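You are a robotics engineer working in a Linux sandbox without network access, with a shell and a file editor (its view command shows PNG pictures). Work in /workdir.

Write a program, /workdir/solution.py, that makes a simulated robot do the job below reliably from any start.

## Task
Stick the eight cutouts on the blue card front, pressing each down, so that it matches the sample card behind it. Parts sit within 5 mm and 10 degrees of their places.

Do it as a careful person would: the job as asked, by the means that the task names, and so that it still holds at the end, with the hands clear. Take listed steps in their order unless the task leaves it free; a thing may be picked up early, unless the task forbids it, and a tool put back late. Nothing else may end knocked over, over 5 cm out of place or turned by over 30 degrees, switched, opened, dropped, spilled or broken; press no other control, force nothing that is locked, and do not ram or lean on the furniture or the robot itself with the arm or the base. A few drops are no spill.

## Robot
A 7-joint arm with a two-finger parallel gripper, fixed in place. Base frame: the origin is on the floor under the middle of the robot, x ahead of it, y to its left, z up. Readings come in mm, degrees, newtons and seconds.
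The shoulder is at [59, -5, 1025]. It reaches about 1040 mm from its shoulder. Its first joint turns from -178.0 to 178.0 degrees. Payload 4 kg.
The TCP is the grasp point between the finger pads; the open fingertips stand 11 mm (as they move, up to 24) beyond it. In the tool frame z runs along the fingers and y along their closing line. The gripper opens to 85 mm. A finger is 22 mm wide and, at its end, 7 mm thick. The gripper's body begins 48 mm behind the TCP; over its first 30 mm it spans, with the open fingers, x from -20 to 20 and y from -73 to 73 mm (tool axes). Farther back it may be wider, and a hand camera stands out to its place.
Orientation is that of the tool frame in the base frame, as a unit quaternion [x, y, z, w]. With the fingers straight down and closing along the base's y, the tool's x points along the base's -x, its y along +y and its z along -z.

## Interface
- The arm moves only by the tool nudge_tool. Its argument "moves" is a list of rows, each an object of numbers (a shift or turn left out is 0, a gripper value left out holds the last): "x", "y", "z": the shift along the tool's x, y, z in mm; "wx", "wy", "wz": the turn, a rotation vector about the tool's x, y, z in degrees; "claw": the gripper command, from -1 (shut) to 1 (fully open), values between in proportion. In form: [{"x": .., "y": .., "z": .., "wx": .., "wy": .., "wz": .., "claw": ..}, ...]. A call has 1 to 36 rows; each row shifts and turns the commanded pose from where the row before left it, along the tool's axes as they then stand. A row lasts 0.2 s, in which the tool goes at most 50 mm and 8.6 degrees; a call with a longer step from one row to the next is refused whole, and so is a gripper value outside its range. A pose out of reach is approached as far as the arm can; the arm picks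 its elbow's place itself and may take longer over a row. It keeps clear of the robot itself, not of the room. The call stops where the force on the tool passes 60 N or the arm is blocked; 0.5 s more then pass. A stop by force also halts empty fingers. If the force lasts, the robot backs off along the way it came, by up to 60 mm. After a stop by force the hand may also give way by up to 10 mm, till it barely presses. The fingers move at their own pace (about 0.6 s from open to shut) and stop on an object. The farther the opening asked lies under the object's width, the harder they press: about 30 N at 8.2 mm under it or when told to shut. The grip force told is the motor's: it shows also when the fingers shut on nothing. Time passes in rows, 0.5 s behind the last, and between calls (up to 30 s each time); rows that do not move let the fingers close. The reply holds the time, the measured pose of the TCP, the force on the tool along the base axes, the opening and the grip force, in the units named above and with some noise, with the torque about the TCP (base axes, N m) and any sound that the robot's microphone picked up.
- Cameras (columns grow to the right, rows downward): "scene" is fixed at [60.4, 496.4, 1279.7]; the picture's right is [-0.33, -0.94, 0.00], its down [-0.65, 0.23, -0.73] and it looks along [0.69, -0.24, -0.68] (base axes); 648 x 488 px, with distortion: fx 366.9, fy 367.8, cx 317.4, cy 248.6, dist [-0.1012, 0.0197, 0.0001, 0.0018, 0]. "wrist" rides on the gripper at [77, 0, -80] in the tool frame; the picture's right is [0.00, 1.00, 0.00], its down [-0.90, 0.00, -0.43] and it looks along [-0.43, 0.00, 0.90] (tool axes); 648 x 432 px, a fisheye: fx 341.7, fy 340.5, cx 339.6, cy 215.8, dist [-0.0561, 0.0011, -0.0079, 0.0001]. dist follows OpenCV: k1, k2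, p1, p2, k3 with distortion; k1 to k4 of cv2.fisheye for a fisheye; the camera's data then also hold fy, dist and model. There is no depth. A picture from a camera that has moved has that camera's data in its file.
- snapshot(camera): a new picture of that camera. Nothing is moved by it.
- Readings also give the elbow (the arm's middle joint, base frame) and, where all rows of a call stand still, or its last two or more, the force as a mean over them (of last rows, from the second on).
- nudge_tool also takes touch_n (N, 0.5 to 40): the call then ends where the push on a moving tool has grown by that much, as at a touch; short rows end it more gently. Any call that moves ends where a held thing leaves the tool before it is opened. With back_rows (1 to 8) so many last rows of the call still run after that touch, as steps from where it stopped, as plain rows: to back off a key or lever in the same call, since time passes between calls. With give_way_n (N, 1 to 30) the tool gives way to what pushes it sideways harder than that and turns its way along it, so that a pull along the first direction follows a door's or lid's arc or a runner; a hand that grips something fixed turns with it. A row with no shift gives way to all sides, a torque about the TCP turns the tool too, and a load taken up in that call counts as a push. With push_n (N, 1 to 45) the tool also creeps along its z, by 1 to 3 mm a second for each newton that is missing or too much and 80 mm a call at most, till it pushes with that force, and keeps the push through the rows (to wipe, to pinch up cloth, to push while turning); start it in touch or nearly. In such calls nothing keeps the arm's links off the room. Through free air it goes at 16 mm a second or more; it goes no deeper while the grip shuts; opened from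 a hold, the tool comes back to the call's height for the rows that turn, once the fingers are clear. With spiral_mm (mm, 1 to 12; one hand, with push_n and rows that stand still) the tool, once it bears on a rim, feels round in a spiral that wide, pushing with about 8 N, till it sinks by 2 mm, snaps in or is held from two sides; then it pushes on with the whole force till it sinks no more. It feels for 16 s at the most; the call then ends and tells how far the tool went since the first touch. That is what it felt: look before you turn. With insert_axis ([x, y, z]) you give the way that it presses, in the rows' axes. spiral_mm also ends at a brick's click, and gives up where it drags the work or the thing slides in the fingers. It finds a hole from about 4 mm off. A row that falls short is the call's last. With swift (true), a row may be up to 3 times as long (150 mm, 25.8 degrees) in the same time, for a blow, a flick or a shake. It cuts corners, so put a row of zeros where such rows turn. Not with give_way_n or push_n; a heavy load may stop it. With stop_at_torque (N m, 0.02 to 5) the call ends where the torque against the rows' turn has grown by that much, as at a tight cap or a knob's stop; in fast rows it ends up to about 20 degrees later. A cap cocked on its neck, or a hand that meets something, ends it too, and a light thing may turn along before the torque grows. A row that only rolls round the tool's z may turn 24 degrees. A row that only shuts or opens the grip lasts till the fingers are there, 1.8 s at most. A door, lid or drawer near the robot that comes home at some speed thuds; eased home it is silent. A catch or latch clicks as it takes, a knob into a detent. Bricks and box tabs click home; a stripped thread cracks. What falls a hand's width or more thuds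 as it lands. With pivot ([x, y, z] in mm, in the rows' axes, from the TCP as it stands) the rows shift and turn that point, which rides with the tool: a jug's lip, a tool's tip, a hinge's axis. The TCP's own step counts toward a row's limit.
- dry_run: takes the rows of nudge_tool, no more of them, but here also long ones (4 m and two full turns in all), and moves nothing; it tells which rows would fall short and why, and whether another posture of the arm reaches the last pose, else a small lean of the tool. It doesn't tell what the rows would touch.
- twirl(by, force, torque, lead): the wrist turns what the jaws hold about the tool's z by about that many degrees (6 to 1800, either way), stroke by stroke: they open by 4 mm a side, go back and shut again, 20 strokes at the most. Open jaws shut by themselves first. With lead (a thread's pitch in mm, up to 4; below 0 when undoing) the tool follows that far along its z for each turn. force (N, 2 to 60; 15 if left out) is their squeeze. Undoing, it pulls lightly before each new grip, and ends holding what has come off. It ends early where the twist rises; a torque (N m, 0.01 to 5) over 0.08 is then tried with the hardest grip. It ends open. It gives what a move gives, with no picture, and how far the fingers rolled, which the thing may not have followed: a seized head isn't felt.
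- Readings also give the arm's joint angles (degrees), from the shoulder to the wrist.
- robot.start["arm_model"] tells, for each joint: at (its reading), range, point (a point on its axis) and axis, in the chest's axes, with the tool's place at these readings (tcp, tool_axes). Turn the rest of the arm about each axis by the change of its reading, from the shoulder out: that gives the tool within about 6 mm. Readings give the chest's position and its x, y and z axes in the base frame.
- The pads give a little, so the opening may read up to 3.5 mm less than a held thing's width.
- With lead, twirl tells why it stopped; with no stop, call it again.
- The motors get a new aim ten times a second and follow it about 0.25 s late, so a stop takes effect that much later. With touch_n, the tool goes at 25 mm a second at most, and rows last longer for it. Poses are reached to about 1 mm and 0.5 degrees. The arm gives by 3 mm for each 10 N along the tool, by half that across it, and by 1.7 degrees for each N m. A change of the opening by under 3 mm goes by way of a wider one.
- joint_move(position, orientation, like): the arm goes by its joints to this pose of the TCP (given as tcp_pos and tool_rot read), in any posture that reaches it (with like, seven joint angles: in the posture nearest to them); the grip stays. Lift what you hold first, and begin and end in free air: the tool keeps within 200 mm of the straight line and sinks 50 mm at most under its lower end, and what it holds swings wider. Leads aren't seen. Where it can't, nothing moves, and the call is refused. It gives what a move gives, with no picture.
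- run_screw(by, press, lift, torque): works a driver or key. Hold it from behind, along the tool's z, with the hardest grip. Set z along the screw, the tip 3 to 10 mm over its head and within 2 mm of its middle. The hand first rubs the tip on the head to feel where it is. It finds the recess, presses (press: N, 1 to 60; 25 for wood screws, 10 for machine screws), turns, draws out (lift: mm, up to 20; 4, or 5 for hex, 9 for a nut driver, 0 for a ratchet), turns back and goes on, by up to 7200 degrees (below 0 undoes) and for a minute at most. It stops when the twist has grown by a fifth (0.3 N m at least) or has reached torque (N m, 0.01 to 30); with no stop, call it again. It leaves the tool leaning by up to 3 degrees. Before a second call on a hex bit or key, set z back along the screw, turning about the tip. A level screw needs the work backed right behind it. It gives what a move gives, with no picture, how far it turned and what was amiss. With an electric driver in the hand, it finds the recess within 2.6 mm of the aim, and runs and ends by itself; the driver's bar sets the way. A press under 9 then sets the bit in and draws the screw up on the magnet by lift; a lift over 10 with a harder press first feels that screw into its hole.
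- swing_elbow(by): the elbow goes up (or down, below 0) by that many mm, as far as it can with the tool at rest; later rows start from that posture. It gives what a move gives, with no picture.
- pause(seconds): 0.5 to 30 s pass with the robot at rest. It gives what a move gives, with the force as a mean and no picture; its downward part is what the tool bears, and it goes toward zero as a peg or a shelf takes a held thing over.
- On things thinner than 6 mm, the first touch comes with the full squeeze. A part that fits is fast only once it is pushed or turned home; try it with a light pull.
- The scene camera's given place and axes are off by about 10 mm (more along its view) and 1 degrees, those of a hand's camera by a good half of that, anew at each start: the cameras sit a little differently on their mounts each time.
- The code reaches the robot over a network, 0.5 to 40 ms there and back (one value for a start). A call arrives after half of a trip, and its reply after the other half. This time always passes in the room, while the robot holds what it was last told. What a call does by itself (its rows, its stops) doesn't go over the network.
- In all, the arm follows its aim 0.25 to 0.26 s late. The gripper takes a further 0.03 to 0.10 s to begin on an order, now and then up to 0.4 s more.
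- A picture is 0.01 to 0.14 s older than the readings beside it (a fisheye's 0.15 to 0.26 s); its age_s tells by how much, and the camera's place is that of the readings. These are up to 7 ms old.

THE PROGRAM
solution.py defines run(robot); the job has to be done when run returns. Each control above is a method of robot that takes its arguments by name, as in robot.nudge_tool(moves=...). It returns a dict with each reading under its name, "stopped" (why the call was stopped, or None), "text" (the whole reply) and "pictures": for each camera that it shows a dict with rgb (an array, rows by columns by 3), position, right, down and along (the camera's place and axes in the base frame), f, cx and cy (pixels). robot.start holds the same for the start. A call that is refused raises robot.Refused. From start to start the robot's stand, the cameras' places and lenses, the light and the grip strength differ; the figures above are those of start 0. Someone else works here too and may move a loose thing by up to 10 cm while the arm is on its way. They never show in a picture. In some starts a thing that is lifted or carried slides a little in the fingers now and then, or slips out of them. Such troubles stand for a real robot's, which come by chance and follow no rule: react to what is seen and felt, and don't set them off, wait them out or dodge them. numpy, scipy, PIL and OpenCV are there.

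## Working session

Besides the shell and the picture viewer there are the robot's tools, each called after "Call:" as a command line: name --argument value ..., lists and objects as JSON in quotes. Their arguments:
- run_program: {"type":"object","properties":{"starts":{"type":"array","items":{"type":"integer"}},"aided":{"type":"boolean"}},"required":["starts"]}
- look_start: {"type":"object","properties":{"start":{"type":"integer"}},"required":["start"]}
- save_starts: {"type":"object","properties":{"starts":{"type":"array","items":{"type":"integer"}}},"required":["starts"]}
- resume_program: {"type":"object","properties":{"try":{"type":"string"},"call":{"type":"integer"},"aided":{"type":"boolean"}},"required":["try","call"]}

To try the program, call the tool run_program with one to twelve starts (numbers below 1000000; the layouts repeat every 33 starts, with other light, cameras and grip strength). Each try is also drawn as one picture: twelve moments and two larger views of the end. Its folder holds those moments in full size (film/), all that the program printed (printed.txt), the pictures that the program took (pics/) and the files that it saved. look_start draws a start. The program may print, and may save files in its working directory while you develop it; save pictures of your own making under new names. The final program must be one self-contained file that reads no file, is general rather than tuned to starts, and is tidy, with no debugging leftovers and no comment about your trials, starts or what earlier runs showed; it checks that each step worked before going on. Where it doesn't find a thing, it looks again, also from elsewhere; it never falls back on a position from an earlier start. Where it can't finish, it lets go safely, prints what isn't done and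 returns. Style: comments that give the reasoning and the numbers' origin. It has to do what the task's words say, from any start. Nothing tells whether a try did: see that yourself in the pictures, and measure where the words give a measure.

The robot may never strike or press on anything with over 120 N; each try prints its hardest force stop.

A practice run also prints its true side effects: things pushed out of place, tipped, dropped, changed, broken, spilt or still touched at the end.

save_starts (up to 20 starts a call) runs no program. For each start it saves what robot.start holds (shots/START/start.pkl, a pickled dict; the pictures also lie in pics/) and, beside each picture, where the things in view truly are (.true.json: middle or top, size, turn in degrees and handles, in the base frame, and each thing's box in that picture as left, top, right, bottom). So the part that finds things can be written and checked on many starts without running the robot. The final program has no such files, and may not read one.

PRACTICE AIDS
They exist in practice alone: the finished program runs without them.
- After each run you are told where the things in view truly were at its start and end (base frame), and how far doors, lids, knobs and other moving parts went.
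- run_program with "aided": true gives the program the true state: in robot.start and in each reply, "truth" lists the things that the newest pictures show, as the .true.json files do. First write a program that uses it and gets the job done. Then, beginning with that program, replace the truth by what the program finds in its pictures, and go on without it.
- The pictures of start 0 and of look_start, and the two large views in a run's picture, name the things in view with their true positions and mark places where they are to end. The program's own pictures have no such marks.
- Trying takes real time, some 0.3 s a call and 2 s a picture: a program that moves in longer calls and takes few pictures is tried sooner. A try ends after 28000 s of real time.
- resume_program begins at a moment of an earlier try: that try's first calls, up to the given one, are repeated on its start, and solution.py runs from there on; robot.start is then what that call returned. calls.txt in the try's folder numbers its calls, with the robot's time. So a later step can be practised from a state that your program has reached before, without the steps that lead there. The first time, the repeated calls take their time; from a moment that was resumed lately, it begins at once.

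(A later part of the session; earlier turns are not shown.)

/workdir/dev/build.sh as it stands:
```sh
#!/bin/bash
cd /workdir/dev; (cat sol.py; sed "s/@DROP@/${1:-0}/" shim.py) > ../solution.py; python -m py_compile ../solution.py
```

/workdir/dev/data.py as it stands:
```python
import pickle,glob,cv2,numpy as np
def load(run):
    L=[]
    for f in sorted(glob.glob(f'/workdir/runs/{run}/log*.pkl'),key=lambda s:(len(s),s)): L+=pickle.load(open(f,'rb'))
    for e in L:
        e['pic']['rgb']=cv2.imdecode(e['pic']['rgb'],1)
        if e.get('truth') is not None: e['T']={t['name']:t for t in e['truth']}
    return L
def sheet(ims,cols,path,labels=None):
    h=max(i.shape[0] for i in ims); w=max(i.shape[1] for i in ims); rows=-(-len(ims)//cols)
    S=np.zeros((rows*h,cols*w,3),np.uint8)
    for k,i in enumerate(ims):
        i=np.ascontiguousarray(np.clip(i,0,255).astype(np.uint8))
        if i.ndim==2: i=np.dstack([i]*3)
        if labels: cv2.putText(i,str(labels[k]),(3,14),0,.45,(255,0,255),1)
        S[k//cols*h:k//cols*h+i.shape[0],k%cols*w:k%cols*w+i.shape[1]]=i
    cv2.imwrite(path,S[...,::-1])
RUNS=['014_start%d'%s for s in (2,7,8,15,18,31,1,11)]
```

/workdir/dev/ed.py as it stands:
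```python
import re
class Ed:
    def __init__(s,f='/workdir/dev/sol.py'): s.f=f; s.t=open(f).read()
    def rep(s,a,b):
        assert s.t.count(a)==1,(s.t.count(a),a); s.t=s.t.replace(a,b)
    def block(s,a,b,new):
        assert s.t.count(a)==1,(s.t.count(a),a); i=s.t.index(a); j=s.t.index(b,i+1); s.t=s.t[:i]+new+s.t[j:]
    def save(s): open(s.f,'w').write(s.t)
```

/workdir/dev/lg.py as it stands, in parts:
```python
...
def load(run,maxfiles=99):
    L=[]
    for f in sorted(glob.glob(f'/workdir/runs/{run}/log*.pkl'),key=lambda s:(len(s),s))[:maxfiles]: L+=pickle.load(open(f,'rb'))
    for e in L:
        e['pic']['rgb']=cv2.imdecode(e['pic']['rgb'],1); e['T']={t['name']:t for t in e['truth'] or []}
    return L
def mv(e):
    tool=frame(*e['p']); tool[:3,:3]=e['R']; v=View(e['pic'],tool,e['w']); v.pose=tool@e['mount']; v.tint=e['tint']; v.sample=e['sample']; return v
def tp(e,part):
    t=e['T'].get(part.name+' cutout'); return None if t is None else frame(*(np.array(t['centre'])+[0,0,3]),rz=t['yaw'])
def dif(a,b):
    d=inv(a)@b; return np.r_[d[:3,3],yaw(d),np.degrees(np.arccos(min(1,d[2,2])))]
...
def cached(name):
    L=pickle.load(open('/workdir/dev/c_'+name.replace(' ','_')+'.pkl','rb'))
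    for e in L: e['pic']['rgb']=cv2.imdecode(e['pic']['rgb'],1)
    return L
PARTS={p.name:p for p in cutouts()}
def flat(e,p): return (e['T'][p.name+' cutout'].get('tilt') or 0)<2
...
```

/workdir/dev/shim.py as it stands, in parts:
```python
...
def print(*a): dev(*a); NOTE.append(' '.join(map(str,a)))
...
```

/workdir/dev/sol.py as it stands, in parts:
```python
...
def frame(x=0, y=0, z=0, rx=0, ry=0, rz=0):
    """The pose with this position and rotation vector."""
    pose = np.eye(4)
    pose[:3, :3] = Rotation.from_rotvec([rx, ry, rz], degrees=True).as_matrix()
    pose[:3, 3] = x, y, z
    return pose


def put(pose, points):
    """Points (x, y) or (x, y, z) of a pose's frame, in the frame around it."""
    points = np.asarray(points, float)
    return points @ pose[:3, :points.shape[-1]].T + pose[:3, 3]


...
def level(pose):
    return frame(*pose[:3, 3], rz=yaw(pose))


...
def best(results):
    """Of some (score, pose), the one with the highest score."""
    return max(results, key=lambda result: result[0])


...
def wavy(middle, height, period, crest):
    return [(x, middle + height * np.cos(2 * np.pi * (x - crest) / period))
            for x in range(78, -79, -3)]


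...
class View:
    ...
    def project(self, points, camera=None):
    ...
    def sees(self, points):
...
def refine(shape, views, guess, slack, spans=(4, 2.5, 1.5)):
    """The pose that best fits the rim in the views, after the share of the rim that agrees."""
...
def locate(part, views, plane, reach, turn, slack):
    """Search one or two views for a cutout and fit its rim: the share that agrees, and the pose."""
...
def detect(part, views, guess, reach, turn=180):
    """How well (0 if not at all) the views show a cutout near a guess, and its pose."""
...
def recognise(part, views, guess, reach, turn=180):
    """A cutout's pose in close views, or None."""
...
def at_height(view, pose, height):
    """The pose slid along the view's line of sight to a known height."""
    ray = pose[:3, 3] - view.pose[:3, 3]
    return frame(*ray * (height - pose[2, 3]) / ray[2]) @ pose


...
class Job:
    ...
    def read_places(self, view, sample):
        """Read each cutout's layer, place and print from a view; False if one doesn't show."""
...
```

```bash
cd /workdir/dev; cat lg.py; cat e5.py; python - <<'E'
import pickle,cv2,numpy as np,glob
L=[]
for f in sorted(glob.glob('/workdir/runs/043_start70/log*.pkl'))[:2]: L+=pickle.load(open(f,'rb'))
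ims=[]
for i in (34,36,37,39,41,42):
    im=cv2.imdecode(L[i]['pic']['rgb'],1)[...,::-1].copy(); cv2.putText(im,f"{i} {L[i]['tag'][-40:]}",(5,20),0,.6,(255,255,255),2); ims.append(im)
cv2.imwrite('/workdir/dev/o.png',np.vstack([np.hstack(ims[:3]),np.hstack(ims[3:])]))
E
```

```text
import sys,pickle,glob,cv2,numpy as np
sys.path.insert(0,'/workdir/dev')
from sol import *
import sol
from data import sheet
np.set_printoptions(precision=2,suppress=True,linewidth=200)
def load(run,maxfiles=99):
    L=[]
    for f in sorted(glob.glob(f'/workdir/runs/{run}/log*.pkl'),key=lambda s:(len(s),s))[:maxfiles]: L+=pickle.load(open(f,'rb'))
    for e in L:
        e['pic']['rgb']=cv2.imdecode(e['pic']['rgb'],1); e['T']={t['name']:t for t in e['truth'] or []}
    return L
def mv(e):
    tool=frame(*e['p']); tool[:3,:3]=e['R']; v=View(e['pic'],tool,e['w']); v.pose=tool@e['mount']; v.tint=e['tint']; v.sample=e['sample']; return v
def tp(e,part):
    t=e['T'].get(part.name+' cutout'); return None if t is None else frame(*(np.array(t['centre'])+[0,0,3]),rz=t['yaw'])
def dif(a,b):
    d=inv(a)@b; return np.r_[d[:3,3],yaw(d),np.degrees(np.arccos(min(1,d[2,2])))]
def rect(v,pose,r=45,g=.25,shape=None,fit=None):
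    im=np.ascontiguousarray(v.colours(put(pose,lattice(r,g)))[::-1].astype(np.uint8)); n=im.shape[0]//2
    if shape is not None:
        pts=shape.rim if fit is None else put(inv(pose)@fit,shape.rim)[:,:2]
        for x,y in pts: cv2.circle(im,(int(round(n+x/g)),int(round(n-y/g))),0,(255,0,255),-1)
    return im
def cached(name):
    L=pickle.load(open('/workdir/dev/c_'+name.replace(' ','_')+'.pkl','rb'))
    for e in L: e['pic']['rgb']=cv2.imdecode(e['pic']['rgb'],1)
    return L
PARTS={p.name:p for p in cutouts()}
def flat(e,p): return (e['T'][p.name+' cutout'].get('tilt') or 0)<2
def preps():
    for run,L in pickle.load(open('/workdir/dev/prep.pkl','rb')).items():
        L=[dict(e,pic=dict(e['pic'],rgb=cv2.imdecode(e['pic']['rgb'],1)),T={t['name']:t for t in e['truth'] or []}) for e in L]
        yield run,L
from lg import *
import time
M=pickle.load(open('models.pkl','rb'))
for name in sys.argv[1:] or PARTS:
    p=PARTS[name]; L=[e for e in cached(name) if flat(e,p) and e['run'] in M]
    for kind in ('find','put_down'):
        R=[];bad=[];t0=time.time(); rng=np.random.default_rng(0)
        for e in [e for e in L if e['kind']==kind][:60]:
            v=mv(e); t=tp(e,p); p.model=M[e['run']][name][0]
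            if v.sees(put(t,p.inner)).mean()<.2: continue
            pose=recognise(p,[v],t@frame(*rng.normal(0,2,2),rz=rng.normal(0,4)),15,30)
            if pose is None: bad.append((e['run'],e['i'])); continue
            d=dif(t,at_height(v,pose,t[2,3])); R.append([d[0],d[1],d[3],dif(t,pose)[4]])
        R=np.array(R); print(name,kind,len(R),'mean',R.mean(0),'sd',R.std(0),'max',abs(R).max(0),bad,'%.2fs'%((time.time()-t0)/len(R)))
```

View /workdir/dev/o.png

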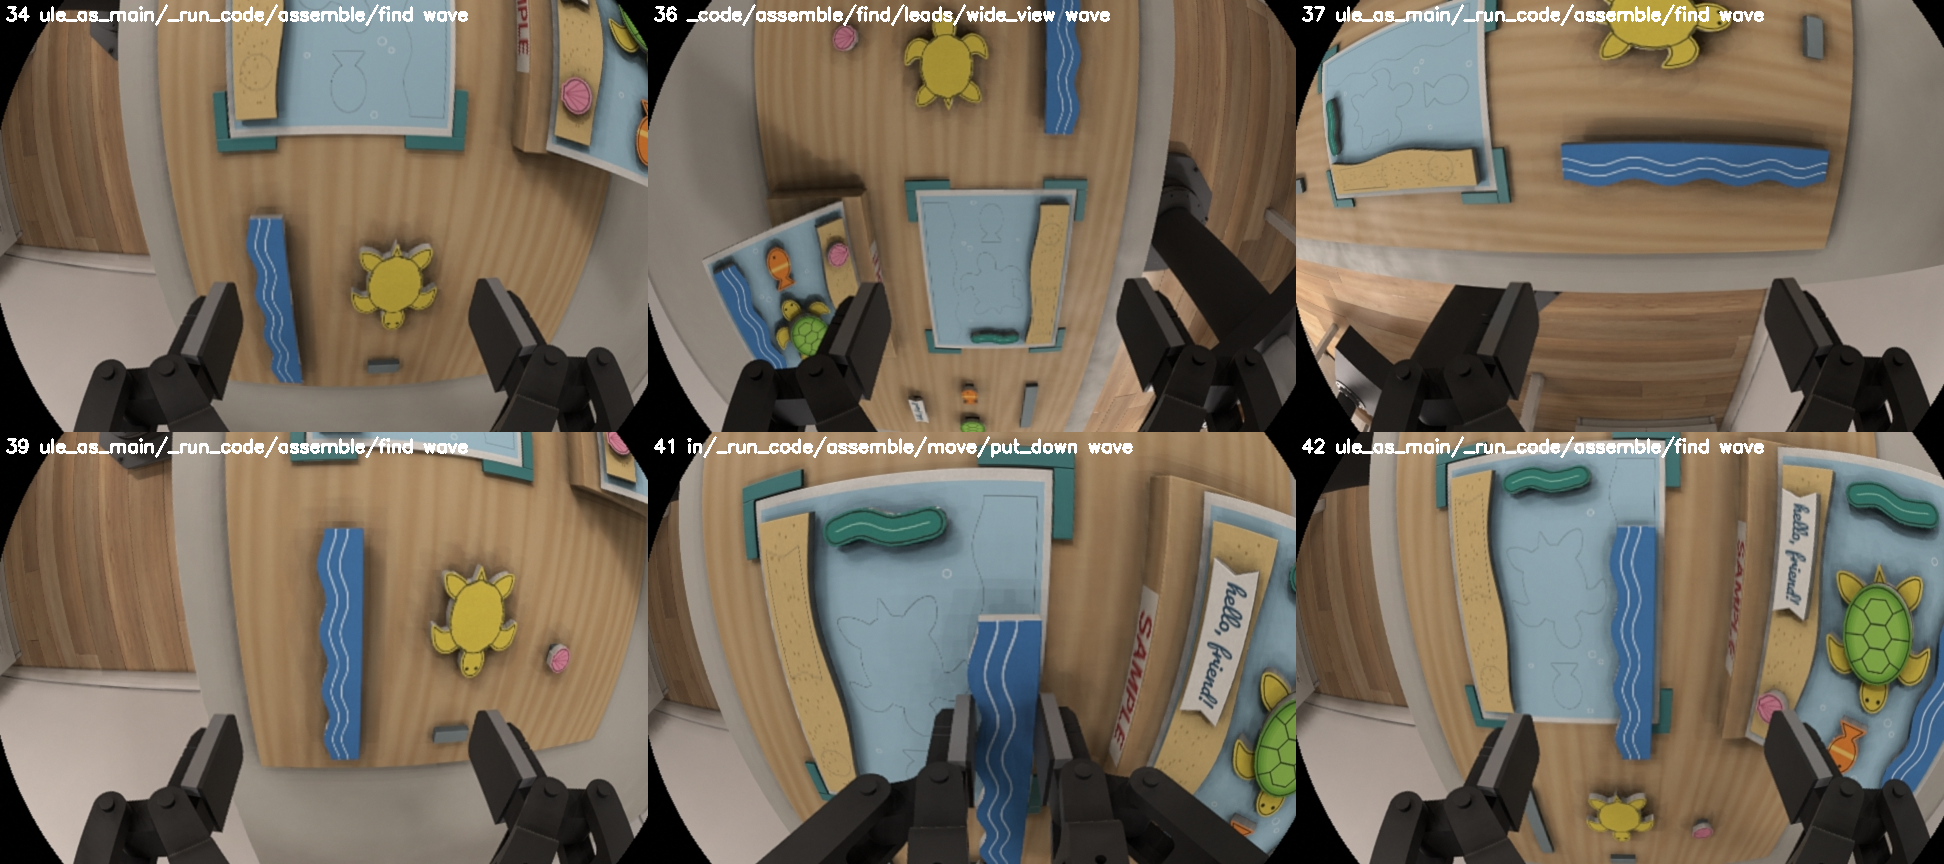

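```bash
cd /workdir/dev; cat > e6.py <<'E'
# false locks from wrong guesses
from lg import *
import time
M=pickle.load(open('models.pkl','rb'))
for name in sys.argv[1:] or PARTS:
    p=PARTS[name]; L=[e for e in cached(name) if flat(e,p) and e['run'] in M and e['kind']=='find']
    rng=np.random.default_rng(1); ok=no=0; bad=[]; t0=time.time()
    for k in range(70):
        e=L[rng.integers(len(L))]; v=mv(e); t=tp(e,p); p.model=M[e['run']][name][0]
        if v.sees(put(t,p.inner)).mean()<.2: continue
        off=rng.uniform(12,25+p.radius*.8)*put(frame(rz=rng.uniform(0,360)),(1,0))
        if p.strip: off[1]*=.3
        turn=rng.normal(0,10) if rng.random()<.6 or p.strip else rng.uniform(-180,180)
        if abs(turn)>30: off*=.2
        pose=recognise(p,[v],t@frame(*off,rz=turn),15,30)
        if pose is None: no+=1; continue
        d=dif(t,at_height(v,pose,t[2,3])); a=abs(d[3]); a=min(a,180-a) if p.twofold or p.white else a
        if norm(d[:2])>2.5 or a>5: bad.append((e['run'],e['i'],off[:2].round().tolist(),round(turn),d.round().tolist()))
        else: ok+=1
    print(name,'ok',ok,'none',no,'WRONG',len(bad),'%.0fs'%(time.time()-t0)); [print('    ',b) for b in bad[:5]]
E
timeout 560 python e6.py
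```

```text
(no output)
```

```bash
cd /workdir/dev; ls -la c_*.pkl; nproc; free -m; (timeout 300 python -u e6.py wave 'sand bank'; echo rc $?)
```

```text
-rw-r--r-- 1 agent agent 35703503 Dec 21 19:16 c_fish.pkl
-rw-r--r-- 1 agent agent 96152467 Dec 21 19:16 c_greeting.pkl
-rw-r--r-- 1 agent agent 10214784 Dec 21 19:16 c_sample.pkl
-rw-r--r-- 1 agent agent 36532871 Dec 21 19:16 c_sand_bank.pkl
-rw-r--r-- 1 agent agent 31715720 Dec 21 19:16 c_seashell.pkl
-rw-r--r-- 1 agent agent 30668604 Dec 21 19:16 c_seaweed.pkl
-rw-r--r-- 1 agent agent 35139691 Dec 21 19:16 c_turtle_body.pkl
-rw-r--r-- 1 agent agent 38655022 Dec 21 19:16 c_turtle_shell.pkl
-rw-r--r-- 1 agent agent 93191955 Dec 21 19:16 c_wave.pkl
2
               total        used        free      shared  buff/cache   available
Mem:            3987         356        3388          13         475        3630
Swap:              0           0           0
wave ok 39 none 4 WRONG 27 97s
     ('017_start31', 21, [52.0, 20.0], 9, [39.0, 1.0, 0.0, 0.0, 0.0])
     ('017_start1', 20, [-67.0, -5.0], -2, [-39.0, -0.0, 0.0, -0.0, 7.0])
     ('016_start0', 20, [-34.0, 3.0], -3, [-39.0, -0.0, 0.0, 0.0, 0.0])
     ('017_start22', 25, [-51.0, 4.0], 1, [-39.0, -0.0, 0.0, 0.0, 0.0])
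     ('016_start0', 21, [-64.0, -13.0], -9, [-40.0, 0.0, 0.0, 0.0, 0.0])
sand bank ok 37 none 25 WRONG 6 102s
     ('017_start22', 16, [-37.0, -7.0], 9, [3.0, -1.0, 0.0, 1.0, 16.0])
     ('018_start22', 12, [-40.0, 19.0], -9, [-9.0, -0.0, 0.0, -1.0, 15.0])
     ('018_start18', 19, [-38.0, 4.0], -10, [3.0, -0.0, 0.0, -0.0, 16.0])
     ('017_start2', 18, [-48.0, -11.0], -4, [-7.0, 0.0, 0.0, -0.0, 16.0])
     ('017_start8', 16, [24.0, 1.0], -14, [2.0, -1.0, 0.0, -0.0, 1.0])
rc 0
```

```bash
cd /workdir/dev; cat > p3.py <<'E'
from ed import Ed
e=Ed()
e.rep('''    turn = min(turn, 90) if part.twofold else turn
''','''    turn = min(turn, 90) if part.twofold else turn
    # Slid along itself a strip still fits fairly well, so that way it is always sought widely.
    reach = np.maximum(reach, (part.radius, 0)) if part.strip else reach
''')
e.save()
E
python p3.py; export OMP_NUM_THREADS=1 OPENBLAS_NUM_THREADS=1; (timeout 570 python -u e6.py wave 'sand bank' greeting seashell > a.txt &  timeout 570 python -u e6.py seaweed fish 'turtle body' 'turtle shell' > b.txt; wait); cat a.txt b.txt
```

```text
wave ok 67 none 0 WRONG 3 43s
     ('016_start0', 21, [-64.0, -13.0], -9, [-39.0, 0.0, 0.0, 0.0, 0.0])
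     ('017_start22', 25, [-45.0, 15.0], 25, [-39.0, -0.0, 0.0, 0.0, 0.0])
     ('017_start18', 20, [-1.0, 21.0], 19, [-2.0, 4.0, 0.0, -0.0, 44.0])
sand bank ok 57 none 8 WRONG 3 61s
     ('017_start18', 15, [84.0, -6.0], -2, [4.0, 0.0, 0.0, 1.0, 2.0])
     ('018_start22', 16, [-60.0, 5.0], 15, [-3.0, 0.0, 0.0, 1.0, 4.0])
     ('018_start15', 16, [-9.0, -23.0], 4, [-3.0, 1.0, 0.0, 1.0, 32.0])
greeting ok 45 none 23 WRONG 1 123s
     ('017_start18', 46, [35.0, -12.0], 1, [2.0, -0.0, 0.0, 179.0, 17.0])
seashell ok 54 none 11 WRONG 4 108s
     ('018_start15', 94, [0.0, -23.0], 6, [-0.0, 1.0, 0.0, -8.0, 39.0])
     ('018_start7', 126, [1.0, -6.0], 93, [-0.0, 0.0, 0.0, -5.0, 18.0])
     ('017_start15', 101, [-2.0, -15.0], -4, [-0.0, 1.0, 0.0, -5.0, 0.0])
     ('017_start8', 49, [-20.0, 10.0], -2, [0.0, 0.0, 0.0, -6.0, 35.0])
seaweed ok 52 none 15 WRONG 3 39s
     ('018_start15', 46, [1.0, -29.0], 6, [-0.0, -1.0, 0.0, 11.0, 12.0])
     ('017_start8', 27, [8.0, -33.0], 7, [0.0, -2.0, 0.0, -11.0, 25.0])
     ('016_start0', 27, [-34.0, -5.0], 2, [-0.0, -0.0, 0.0, 5.0, 28.0])
fish ok 43 none 24 WRONG 1 43s
     ('017_start2', 41, [1.0, -6.0], 150, [7.0, 1.0, 0.0, -178.0, 0.0])
turtle body ok 28 none 42 WRONG 0 79s
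turtle shell ok 56 none 10 WRONG 1 93s
     ('017_start1', 43, [-35.0, -8.0], -2, [-3.0, -0.0, 0.0, 3.0, 33.0])
```

```bash
cd /workdir/dev; cat > p4.py <<'E'
from ed import Ed
e=Ed()
e.block('''    if share < .85:
        # After a fall''','''    inner = put(pose, part.inner)
    inner = inner[views[0]''','''    # A poor fit may mean that it has fallen: it may have turned round, or else lean on something.
    # More freedom always fits a little better, so such a fit has to win by a margin.
    leans = [frame(rx=a) for a in (-50, -25, 25, 50)] + [frame(ry=a) for a in (-25, 25)]
    for tilts, reach, turn, give in (([frame()], 25, 180, 2), (leans, 12, 15, 10)):
        if share < .85:
            other = best(locate(part, views, level(pose) @ tilt, reach, turn,
                                (5, 5, 1, give, give, 15)) for tilt in tilts)
            share, pose = best([(share, pose), (other[0] - .1, other[1])])
''')
e.save()
E
python p4.py; export OMP_NUM_THREADS=1 OPENBLAS_NUM_THREADS=1; (timeout 570 python -u e6.py wave 'sand bank' greeting seashell > a.txt &  timeout 570 python -u e6.py seaweed fish 'turtle body' 'turtle shell' > b.txt; wait); cat a.txt b.txt
```

```text
wave ok 68 none 0 WRONG 2 39s
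     ('016_start0', 21, [-64.0, -13.0], -9, [-39.0, 0.0, 0.0, 0.0, 0.0])
     ('017_start22', 25, [-45.0, 15.0], 25, [-39.0, -0.0, 0.0, 0.0, 0.0])
sand bank ok 61 none 6 WRONG 1 60s
     ('017_start18', 15, [84.0, -6.0], -2, [4.0, 0.0, 0.0, 1.0, 2.0])
greeting ok 60 none 9 WRONG 0 107s
seashell ok 65 none 3 WRONG 1 94s
     ('017_start15', 101, [-2.0, -15.0], -4, [-0.0, 1.0, 0.0, -5.0, 0.0])
seaweed ok 64 none 6 WRONG 0 37s
fish ok 64 none 4 WRONG 0 25s
turtle body ok 66 none 4 WRONG 0 53s
turtle shell ok 63 none 4 WRONG 0 70s
```

```bash
cd /workdir/dev; export OMP_NUM_THREADS=1 OPENBLAS_NUM_THREADS=1; (timeout 570 python -u e5.py wave 'sand bank' greeting seashell > a.txt &  timeout 570 python -u e5.py seaweed fish 'turtle body' 'turtle shell' > b.txt; wait); cat a.txt b.txt
```

```text
wave find 51 mean [-0.12  0.29  0.03  0.28] sd [0.31 0.34 0.27 0.21] max [0.88 1.08 0.72 1.15] [] 0.43s
wave put_down 10 mean [0.04 0.27 0.15 0.35] sd [0.39 0.25 0.27 0.2 ] max [0.83 0.6  0.45 0.83] [] 0.43s
sand bank find 49 mean [-0.3   0.    0.06  0.35] sd [0.4  0.33 0.3  0.46] max [1.17 0.75 0.88 3.16] [('018_start15', 14), ('018_start18', 14), ('018_start7', 14), ('018_start7', 18)] 0.76s
sand bank put_down 6 mean [-0.5   0.17  0.09  0.58] sd [0.52 0.3  0.44 0.18] max [1.57 0.56 0.64 0.82] [('018_start7', 22)] 1.04s
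greeting find 59 mean [ -0.24   0.01 167.06   0.55] sd [ 0.42  0.29 64.95  0.74] max [  1.01   0.85 179.94   2.27] [] 1.30s
greeting put_down 10 mean [ -0.17   0.02 107.39   0.76] sd [ 0.48  0.41 87.87  0.86] max [  1.23   0.89 179.42   3.22] [('017_start31', 118)] 1.73s
seashell find 49 mean [-0.12  0.15 -0.54  0.45] sd [0.41 0.33 2.61 1.4 ] max [ 1.12  1.03  5.97 10.11] [] 1.41s
seashell put_down 8 mean [0.26 0.41 0.16 1.22] sd [0.43 0.54 2.91 0.25] max [0.94 1.27 4.71 1.49] [] 1.37s
seaweed find 49 mean [ 0.13  0.01 -0.12  0.32] sd [0.39 0.28 0.23 0.15] max [1.11 0.81 0.65 0.8 ] [] 0.16s
seaweed put_down 8 mean [0.39 0.03 0.01 0.32] sd [0.36 0.34 0.34 0.11] max [1.   0.74 0.57 0.51] [] 0.17s
fish find 47 mean [0.03 0.15 0.11 0.37] sd [0.37 0.3  0.3  0.1 ] max [0.98 0.79 0.65 0.56] [] 0.17s
fish put_down 8 mean [-0.07  0.15 -0.06  0.58] sd [0.24 0.28 0.4  0.23] max [0.58 0.71 0.73 0.94] [] 0.17s
turtle body find 47 mean [ 0.1   0.08 -0.04  0.55] sd [0.4  0.29 0.23 0.14] max [1.04 0.84 0.62 0.74] [] 0.22s
turtle body put_down 10 mean [ 0.39  0.09 -0.1   0.49] sd [0.25 0.48 0.23 0.32] max [0.74 0.95 0.58 1.07] [] 0.16s
turtle shell find 48 mean [0.01 0.03 0.1  0.29] sd [0.4  0.33 0.33 0.22] max [0.96 0.91 1.08 1.1 ] [] 0.91s
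turtle shell put_down 7 mean [-0.31  0.09 -0.13  0.22] sd [0.58 0.23 0.57 0.13] max [1.03 0.47 0.87 0.42] [] 1.00s
```

```bash
cd /workdir/dev; export OMP_NUM_THREADS=1; python - <<'E'
from lg import *
p=PARTS['sand bank']; ims=[]
for e in cached('sand bank'):
    if (e['run'],e['i']) in [('018_start15', 14), ('018_start18', 14), ('018_start7', 14), ('018_start7', 18),('018_start7', 22),('017_start18',15)]:
        v=mv(e); t=tp(e,p); print(e['run'],e['i'],v.sees(put(t,p.inner)).mean(),refine(p,[v],t,(5,5,1,2,2,15))[0],locate(p,[v],t,15,30,(5,5,1,2,2,15))[0],detect(p,[v],t,15,30)[0])
        im=e['pic']['rgb'][...,::-1].copy()
        for x,y in v.project(put(t,p.rim[::3])): cv2.circle(im,(int(x),int(y)),1,(255,0,255),-1)
        ims.append(im)
cv2.imwrite('o.png',np.vstack([np.hstack(ims[:3]),np.hstack(ims[3:6])]))
E
```

```text
017_start18 15 1.0 1.0 1.0 1.9984250944362014
018_start15 14 0.27634660421545665 0.6888888888888889 0.13071895424836602 0
018_start18 14 0.3231850117096019 0.7888888888888889 0.1111111111111111 0
018_start7 14 0.3161592505854801 0.7777777777777778 0.14906832298136646 0
018_start7 18 0.6159250585480094 1.0 0.315 1.8882750550113938
018_start7 22 0.7330210772833724 0.9326923076923077 0.5118110236220472 0
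```

View /workdir/dev/o.png

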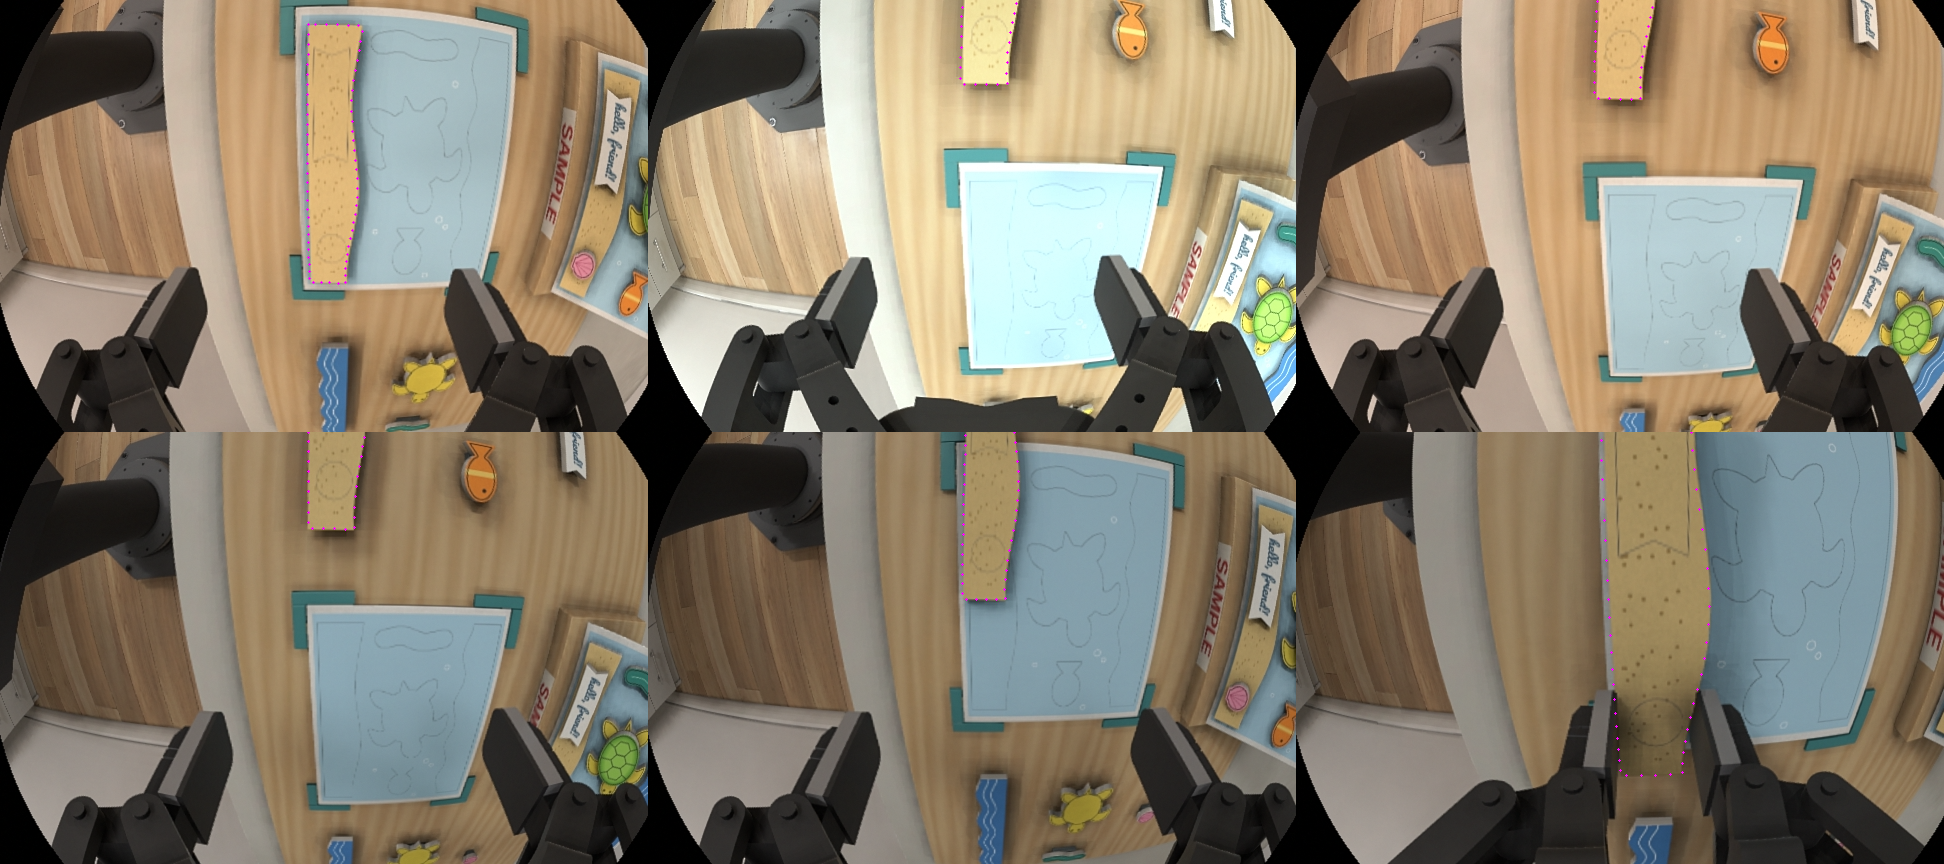

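```bash
cd /workdir/dev; cat > p5.py <<'E'
from ed import Ed
e=Ed()
e.rep('''    # Slid along itself a strip still fits fairly well, so that way it is always sought widely.
    reach = np.maximum(reach, (part.radius, 0)) if part.strip else reach
''','')
e.rep('''    # A poor fit may mean that it has fallen: it may have turned round, or else lean on something.
    # More freedom always fits a little better, so such a fit has to win by a margin.
''','''    # A poor fit may be a false one (the wave, one crest farther on, still fits by three quarters),
    # so the search is widened. Or the cutout has fallen and leans on something. More freedom
    # always fits a little better, so such a fit has to win by a margin.
''')
e.rep("(([frame()], 25, 180, 2), (leans, 12, 15, 10))","(([frame()], part.radius + 12, 180, 2), (leans, 12, 15, 10))")
e.save()
E
python p5.py; export OMP_NUM_THREADS=1 OPENBLAS_NUM_THREADS=1; (timeout 570 python -u e6.py wave fish seaweed > a.txt &  timeout 570 python -u e6.py 'sand bank' 'turtle body' > b.txt; wait;  timeout 570 python -u e5.py wave >> a.txt &  timeout 570 python -u e5.py 'sand bank' >> b.txt; wait); cat a.txt b.txt
python - <<'E'
from lg import *
p=PARTS['wave']; R=[]
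for e in cached('wave'):
    if e['kind']!='find' or not flat(e,p): continue
    v=mv(e); t=tp(e,p)
    R.append([refine(p,[v],t@frame(x),(5,5,1,2,2,15))[0] for x in (-39,0,39)]+[v.sees(put(t,p.inner)).mean()])
R=np.array(R); R=R[R[:,3]>.9]; print(len(R),'min',R.min(0),'median',np.median(R,0),'max',R.max(0))
E
```

```text
wave ok 62 none 0 WRONG 8 56s
     ('017_start22', 25, [-51.0, 4.0], 1, [-39.0, -0.0, 0.0, 0.0, 0.0])
     ('016_start0', 21, [-64.0, -13.0], -9, [-40.0, 0.0, 0.0, 0.0, 0.0])
     ('017_start22', 17, [-37.0, -7.0], 9, [-40.0, 0.0, 0.0, 0.0, 0.0])
     ('017_start1', 17, [-60.0, 5.0], 15, [-39.0, 0.0, 0.0, -0.0, 0.0])
     ('017_start22', 25, [-45.0, 15.0], 25, [-39.0, -0.0, 0.0, 0.0, 0.0])
fish ok 66 none 2 WRONG 0 24s
seaweed ok 70 none 0 WRONG 0 36s
wave find 51 mean [-0.12  0.29  0.03  0.28] sd [0.31 0.34 0.27 0.21] max [0.88 1.08 0.72 1.15] [] 0.37s
wave put_down 10 mean [0.04 0.27 0.15 0.35] sd [0.39 0.25 0.27 0.2 ] max [0.83 0.6  0.45 0.83] [] 0.42s
sand bank ok 64 none 3 WRONG 1 74s
     ('017_start8', 16, [24.0, 1.0], -14, [2.0, -1.0, 0.0, -0.0, 1.0])
turtle body ok 70 none 0 WRONG 0 60s
sand bank find 52 mean [-0.28  0.02  0.06  0.34] sd [0.41 0.33 0.29 0.45] max [1.17 0.75 0.88 3.16] [('018_start15', 14)] 0.60s
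sand bank put_down 7 mean [ 0.01  0.21 -0.01  0.64] sd [1.35 0.3  0.47 0.21] max [3.09 0.56 0.64 0.96] [] 0.24s
51 min [0.69 0.99 0.68 1.  ] median [0.86 1.   0.69 1.  ] max [0.9  1.   0.71 1.  ]
```

```bash
cd /workdir/dev; cat > p6.py <<'E'
from ed import Ed
e=Ed()
e.rep('''    # A poor fit may be a false one (the wave, one crest farther on, still fits by three quarters),
    # so the search is widened. Or the cutout has fallen and leans on something. More freedom
    # always fits a little better, so such a fit has to win by a margin.
''','''    # A poor fit may be a false one, so the search is widened. Or the cutout has fallen and leans
    # on something. More freedom always fits a little better, so such a fit has to win by a margin.
''')
e.block('''    fits = [refine(part, views, poses[0], slack)]''','''

def detect''','''    # The coarse search hardly tells a strip's wavy side from its straight one, or one crest from
    # the next.
    twins = [frame(rz=180), frame(-CRESTS), frame(CRESTS)] if part.strip else []
    return best(refine(part, views, poses[0] @ twin, slack) for twin in [frame()] + twins)
''')
e.rep("wavy(-10, 2, 39, 0)","wavy(-10, 2, CRESTS, 0)")
e.rep('''STRIP_GRIPS = [''','''CRESTS = 39             # from one crest of the wave to the next
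STRIP_GRIPS = [''')
e.save()
E
python p6.py; export OMP_NUM_THREADS=1 OPENBLAS_NUM_THREADS=1; (timeout 570 python -u e6.py wave > a.txt &  timeout 570 python -u e6.py 'sand bank' > b.txt; wait;  timeout 570 python -u e5.py wave >> a.txt &  timeout 570 python -u e5.py 'sand bank' >> b.txt; wait); cat a.txt b.txt; sed -n '/^def locate/,/^def print_of/p' sol.py; ls *.py
```

```text
wave ok 68 none 0 WRONG 2 73s
     ('016_start0', 21, [-64.0, -13.0], -9, [-40.0, 0.0, 0.0, 0.0, 0.0])
     ('017_start7', 17, [15.0, -19.0], 7, [-39.0, -0.0, 0.0, -0.0, 0.0])
wave find 51 mean [-0.12  0.29  0.03  0.28] sd [0.31 0.34 0.27 0.21] max [0.88 1.08 0.72 1.15] [] 0.69s
wave put_down 10 mean [0.04 0.27 0.15 0.35] sd [0.39 0.25 0.27 0.2 ] max [0.83 0.6  0.45 0.83] [] 0.69s
sand bank ok 64 none 1 WRONG 3 95s
     ('018_start15', 19, [50.0, -9.0], 0, [3.0, 0.0, 0.0, 0.0, 2.0])
     ('017_start8', 16, [24.0, 1.0], -14, [2.0, -1.0, 0.0, -0.0, 1.0])
     ('018_start18', 19, [58.0, -6.0], 1, [3.0, -0.0, 0.0, 0.0, 2.0])
sand bank find 52 mean [-0.28  0.02  0.06  0.34] sd [0.41 0.33 0.29 0.45] max [1.17 0.75 0.88 3.16] [('018_start15', 14)] 1.04s
sand bank put_down 7 mean [ 0.01  0.21 -0.01  0.64] sd [1.35 0.3  0.47 0.21] max [3.09 0.56 0.64 0.96] [] 0.63s
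def locate(part, views, plane, reach, turn, slack):
    """Search one or two views for a cutout and fit its rim: the share that agrees, and the pose."""
    # A twofold cutout keeps the nearer of its two turns, so it is never turned round for nothing.
    turn = min(turn, 90) if part.twofold else turn
    poses = [search(part, view, plane, reach, turn, part.grain)[1] for view in views]
    if len(views) > 1:
        poses[0][:3, 3] = crossing(views, poses)
    # The coarse search hardly tells a strip's wavy side from its straight one, or one crest from
    # the next.
    twins = [frame(rz=180), frame(-CRESTS), frame(CRESTS)] if part.strip else []
    return best(refine(part, views, poses[0] @ twin, slack) for twin in [frame()] + twins)


def detect(part, views, guess, reach, turn=180):
    """How well (0 if not at all) the views show a cutout near a guess, and its pose."""
    share, pose = locate(part, views, guess, reach, turn, (5, 5, 1, 2, 2, 15))
    # A poor fit may be a false one, so the search is widened. Or the cutout has fallen and leans
    # on something. More freedom always fits a little better, so such a fit has to win by a margin.
    leans = [frame(rx=a) for a in (-50, -25, 25, 50)] + [frame(ry=a) for a in (-25, 25)]
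    for tilts, reach, turn, give in (([frame()], part.radius + 12, 180, 2), (leans, 12, 15, 10)):
        if share < .85:
            other = best(locate(part, views, level(pose) @ tilt, reach, turn,
                                (5, 5, 1, give, give, 15)) for tilt in tilts)
            share, pose = best([(share, pose), (other[0] - .1, other[1])])
    inner = put(pose, part.inner)
    inner = inner[views[0].sees(inner)]
    if share < .6 or len(inner) < 10:
        return 0, pose
    colour = np.median(colour_match(views[0].colours(inner), part.colour * views[0].tint))
    return (share + colour if colour > .35 else 0), pose


def print_of(part, view, pose):
aided.py
aided2.py
aided3.py
ba.py
base.py
cache.py
cache2.py
cache3.py
cam.py
chk.py
chk2.py
chk3.py
col.py
data.py
e1.py
e10.py
e11.py
e12.py
e13.py
e2.py
e3.py
e4.py
e5.py
e6.py
e7.py
e8.py
e9.py
ed.py
exp1.py
exp2.py
exp3.py
exp_base.py
harness.py
harness2.py
kin.py
lg.py
p1.py
p2.py
p3.py
p4.py
p5.py
p6.py
rect1.py
relay.py
room.py
room2.py
samp.py
shapes.py
shim.py
sol.py
sol_half.py
sol_v1.py
sol_v2.py
sol_v3.py
sol_v4.py
t1.py
t2.py
t3.py
t4.py
t5.py
t6.py
t7.py
t8.py
t9.py
vis.py
```

```bash
cd /workdir/dev; grep -l read_places *.py; cat > e14.py <<'E'
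# sample reading regression on logged runs
from lg import *
import glob,os,time
T={'sand bank':(0,-44,0),'wave':(0,46,0),'turtle body':(-3.5,2.6,12),'seaweed':(-68,.4,0),'fish':(59.4,3.7,0),'turtle shell':(-8.2,1.8,12),'greeting':(-34.2,-46.2,0),'seashell':(52,-45.5,0)}
R={k:[] for k in T}
for d in sorted(glob.glob('/workdir/runs/0[2-9]*/log0.pkl'))[int(sys.argv[1])::2]:
    run=d.split('/')[-2]; L=load(run,1)
    es=[e for e in L if 'read_sample' in e['tag'] and 'find_sample' not in e['tag']]
    later=[e for e in L if e['sample'] is not None]
    if not es or not later: continue
    e=es[-1]; v=mv(e); j=Job.__new__(Job)
    ok=j.read_places(v,later[0]['sample'])
    if not ok: print(run,'FAILED'); continue
    for p in j.parts:
        d=dif(frame(*T[p.name][:2],rz=T[p.name][2]),p.place); R[p.name].append([d[0],d[1],(d[3]+90)%180-90])
print([p.name for p in j.parts],[[u.name for u in p.under] for p in j.parts])
for k,r in R.items(): r=np.array(r); print(k,len(r),'mean',r.mean(0),'max',abs(r).max(0))
E
export OMP_NUM_THREADS=1 OPENBLAS_NUM_THREADS=1; (timeout 570 python -u e14.py 0 > a.txt &  timeout 570 python -u e14.py 1 > b.txt; wait); cat a.txt b.txt
```

```text
sol.py
sol_v3.py
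sol_v4.py
['seaweed', 'sand bank', 'wave', 'turtle body', 'fish', 'turtle shell', 'greeting', 'seashell'] [[], [], [], [], [], ['turtle body'], ['sand bank'], ['sand bank']]
sand bank 20 mean [-0.12  0.03 -0.03] max [0.37 0.55 0.09]
wave 20 mean [-0.16  0.1   0.17] max [0.67 0.76 0.47]
turtle body 20 mean [-0.19  0.38  0.09] max [0.51 1.01 0.25]
seaweed 20 mean [-0.16 -0.08 -0.14] max [0.67 0.39 0.5 ]
fish 20 mean [ 0.01  0.28 -0.06] max [0.48 1.08 0.3 ]
turtle shell 20 mean [-0.07  0.08  0.22] max [0.45 0.7  0.83]
greeting 20 mean [-0.14  0.09 -0.07] max [0.7  0.52 0.26]
seashell 20 mean [-0.15  0.1   0.47] max [0.47 0.66 5.31]
['seaweed', 'sand bank', 'wave', 'turtle body', 'fish', 'turtle shell', 'greeting', 'seashell'] [[], [], [], [], [], ['turtle body'], ['sand bank'], ['sand bank']]
sand bank 19 mean [-0.1   0.05 -0.03] max [0.26 0.26 0.11]
wave 19 mean [-0.22  0.13  0.21] max [0.39 0.37 0.42]
turtle body 19 mean [-0.24  0.41  0.12] max [0.5 0.6 0.2]
seaweed 19 mean [-0.19 -0.11 -0.04] max [0.31 0.32 0.4 ]
fish 19 mean [-0.06  0.34 -0.08] max [0.26 0.72 0.39]
turtle shell 19 mean [-0.14  0.11  0.29] max [0.44 0.32 0.59]
greeting 19 mean [-0.18  0.11 -0.07] max [0.42 0.36 0.32]
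seashell 19 mean [-0.21  0.15 -0.59] max [0.4  0.35 3.35]
```

```bash
cd /workdir/dev; cp sol.py sol_v5.py; ./build.sh 1
```

```text
(no output)
```

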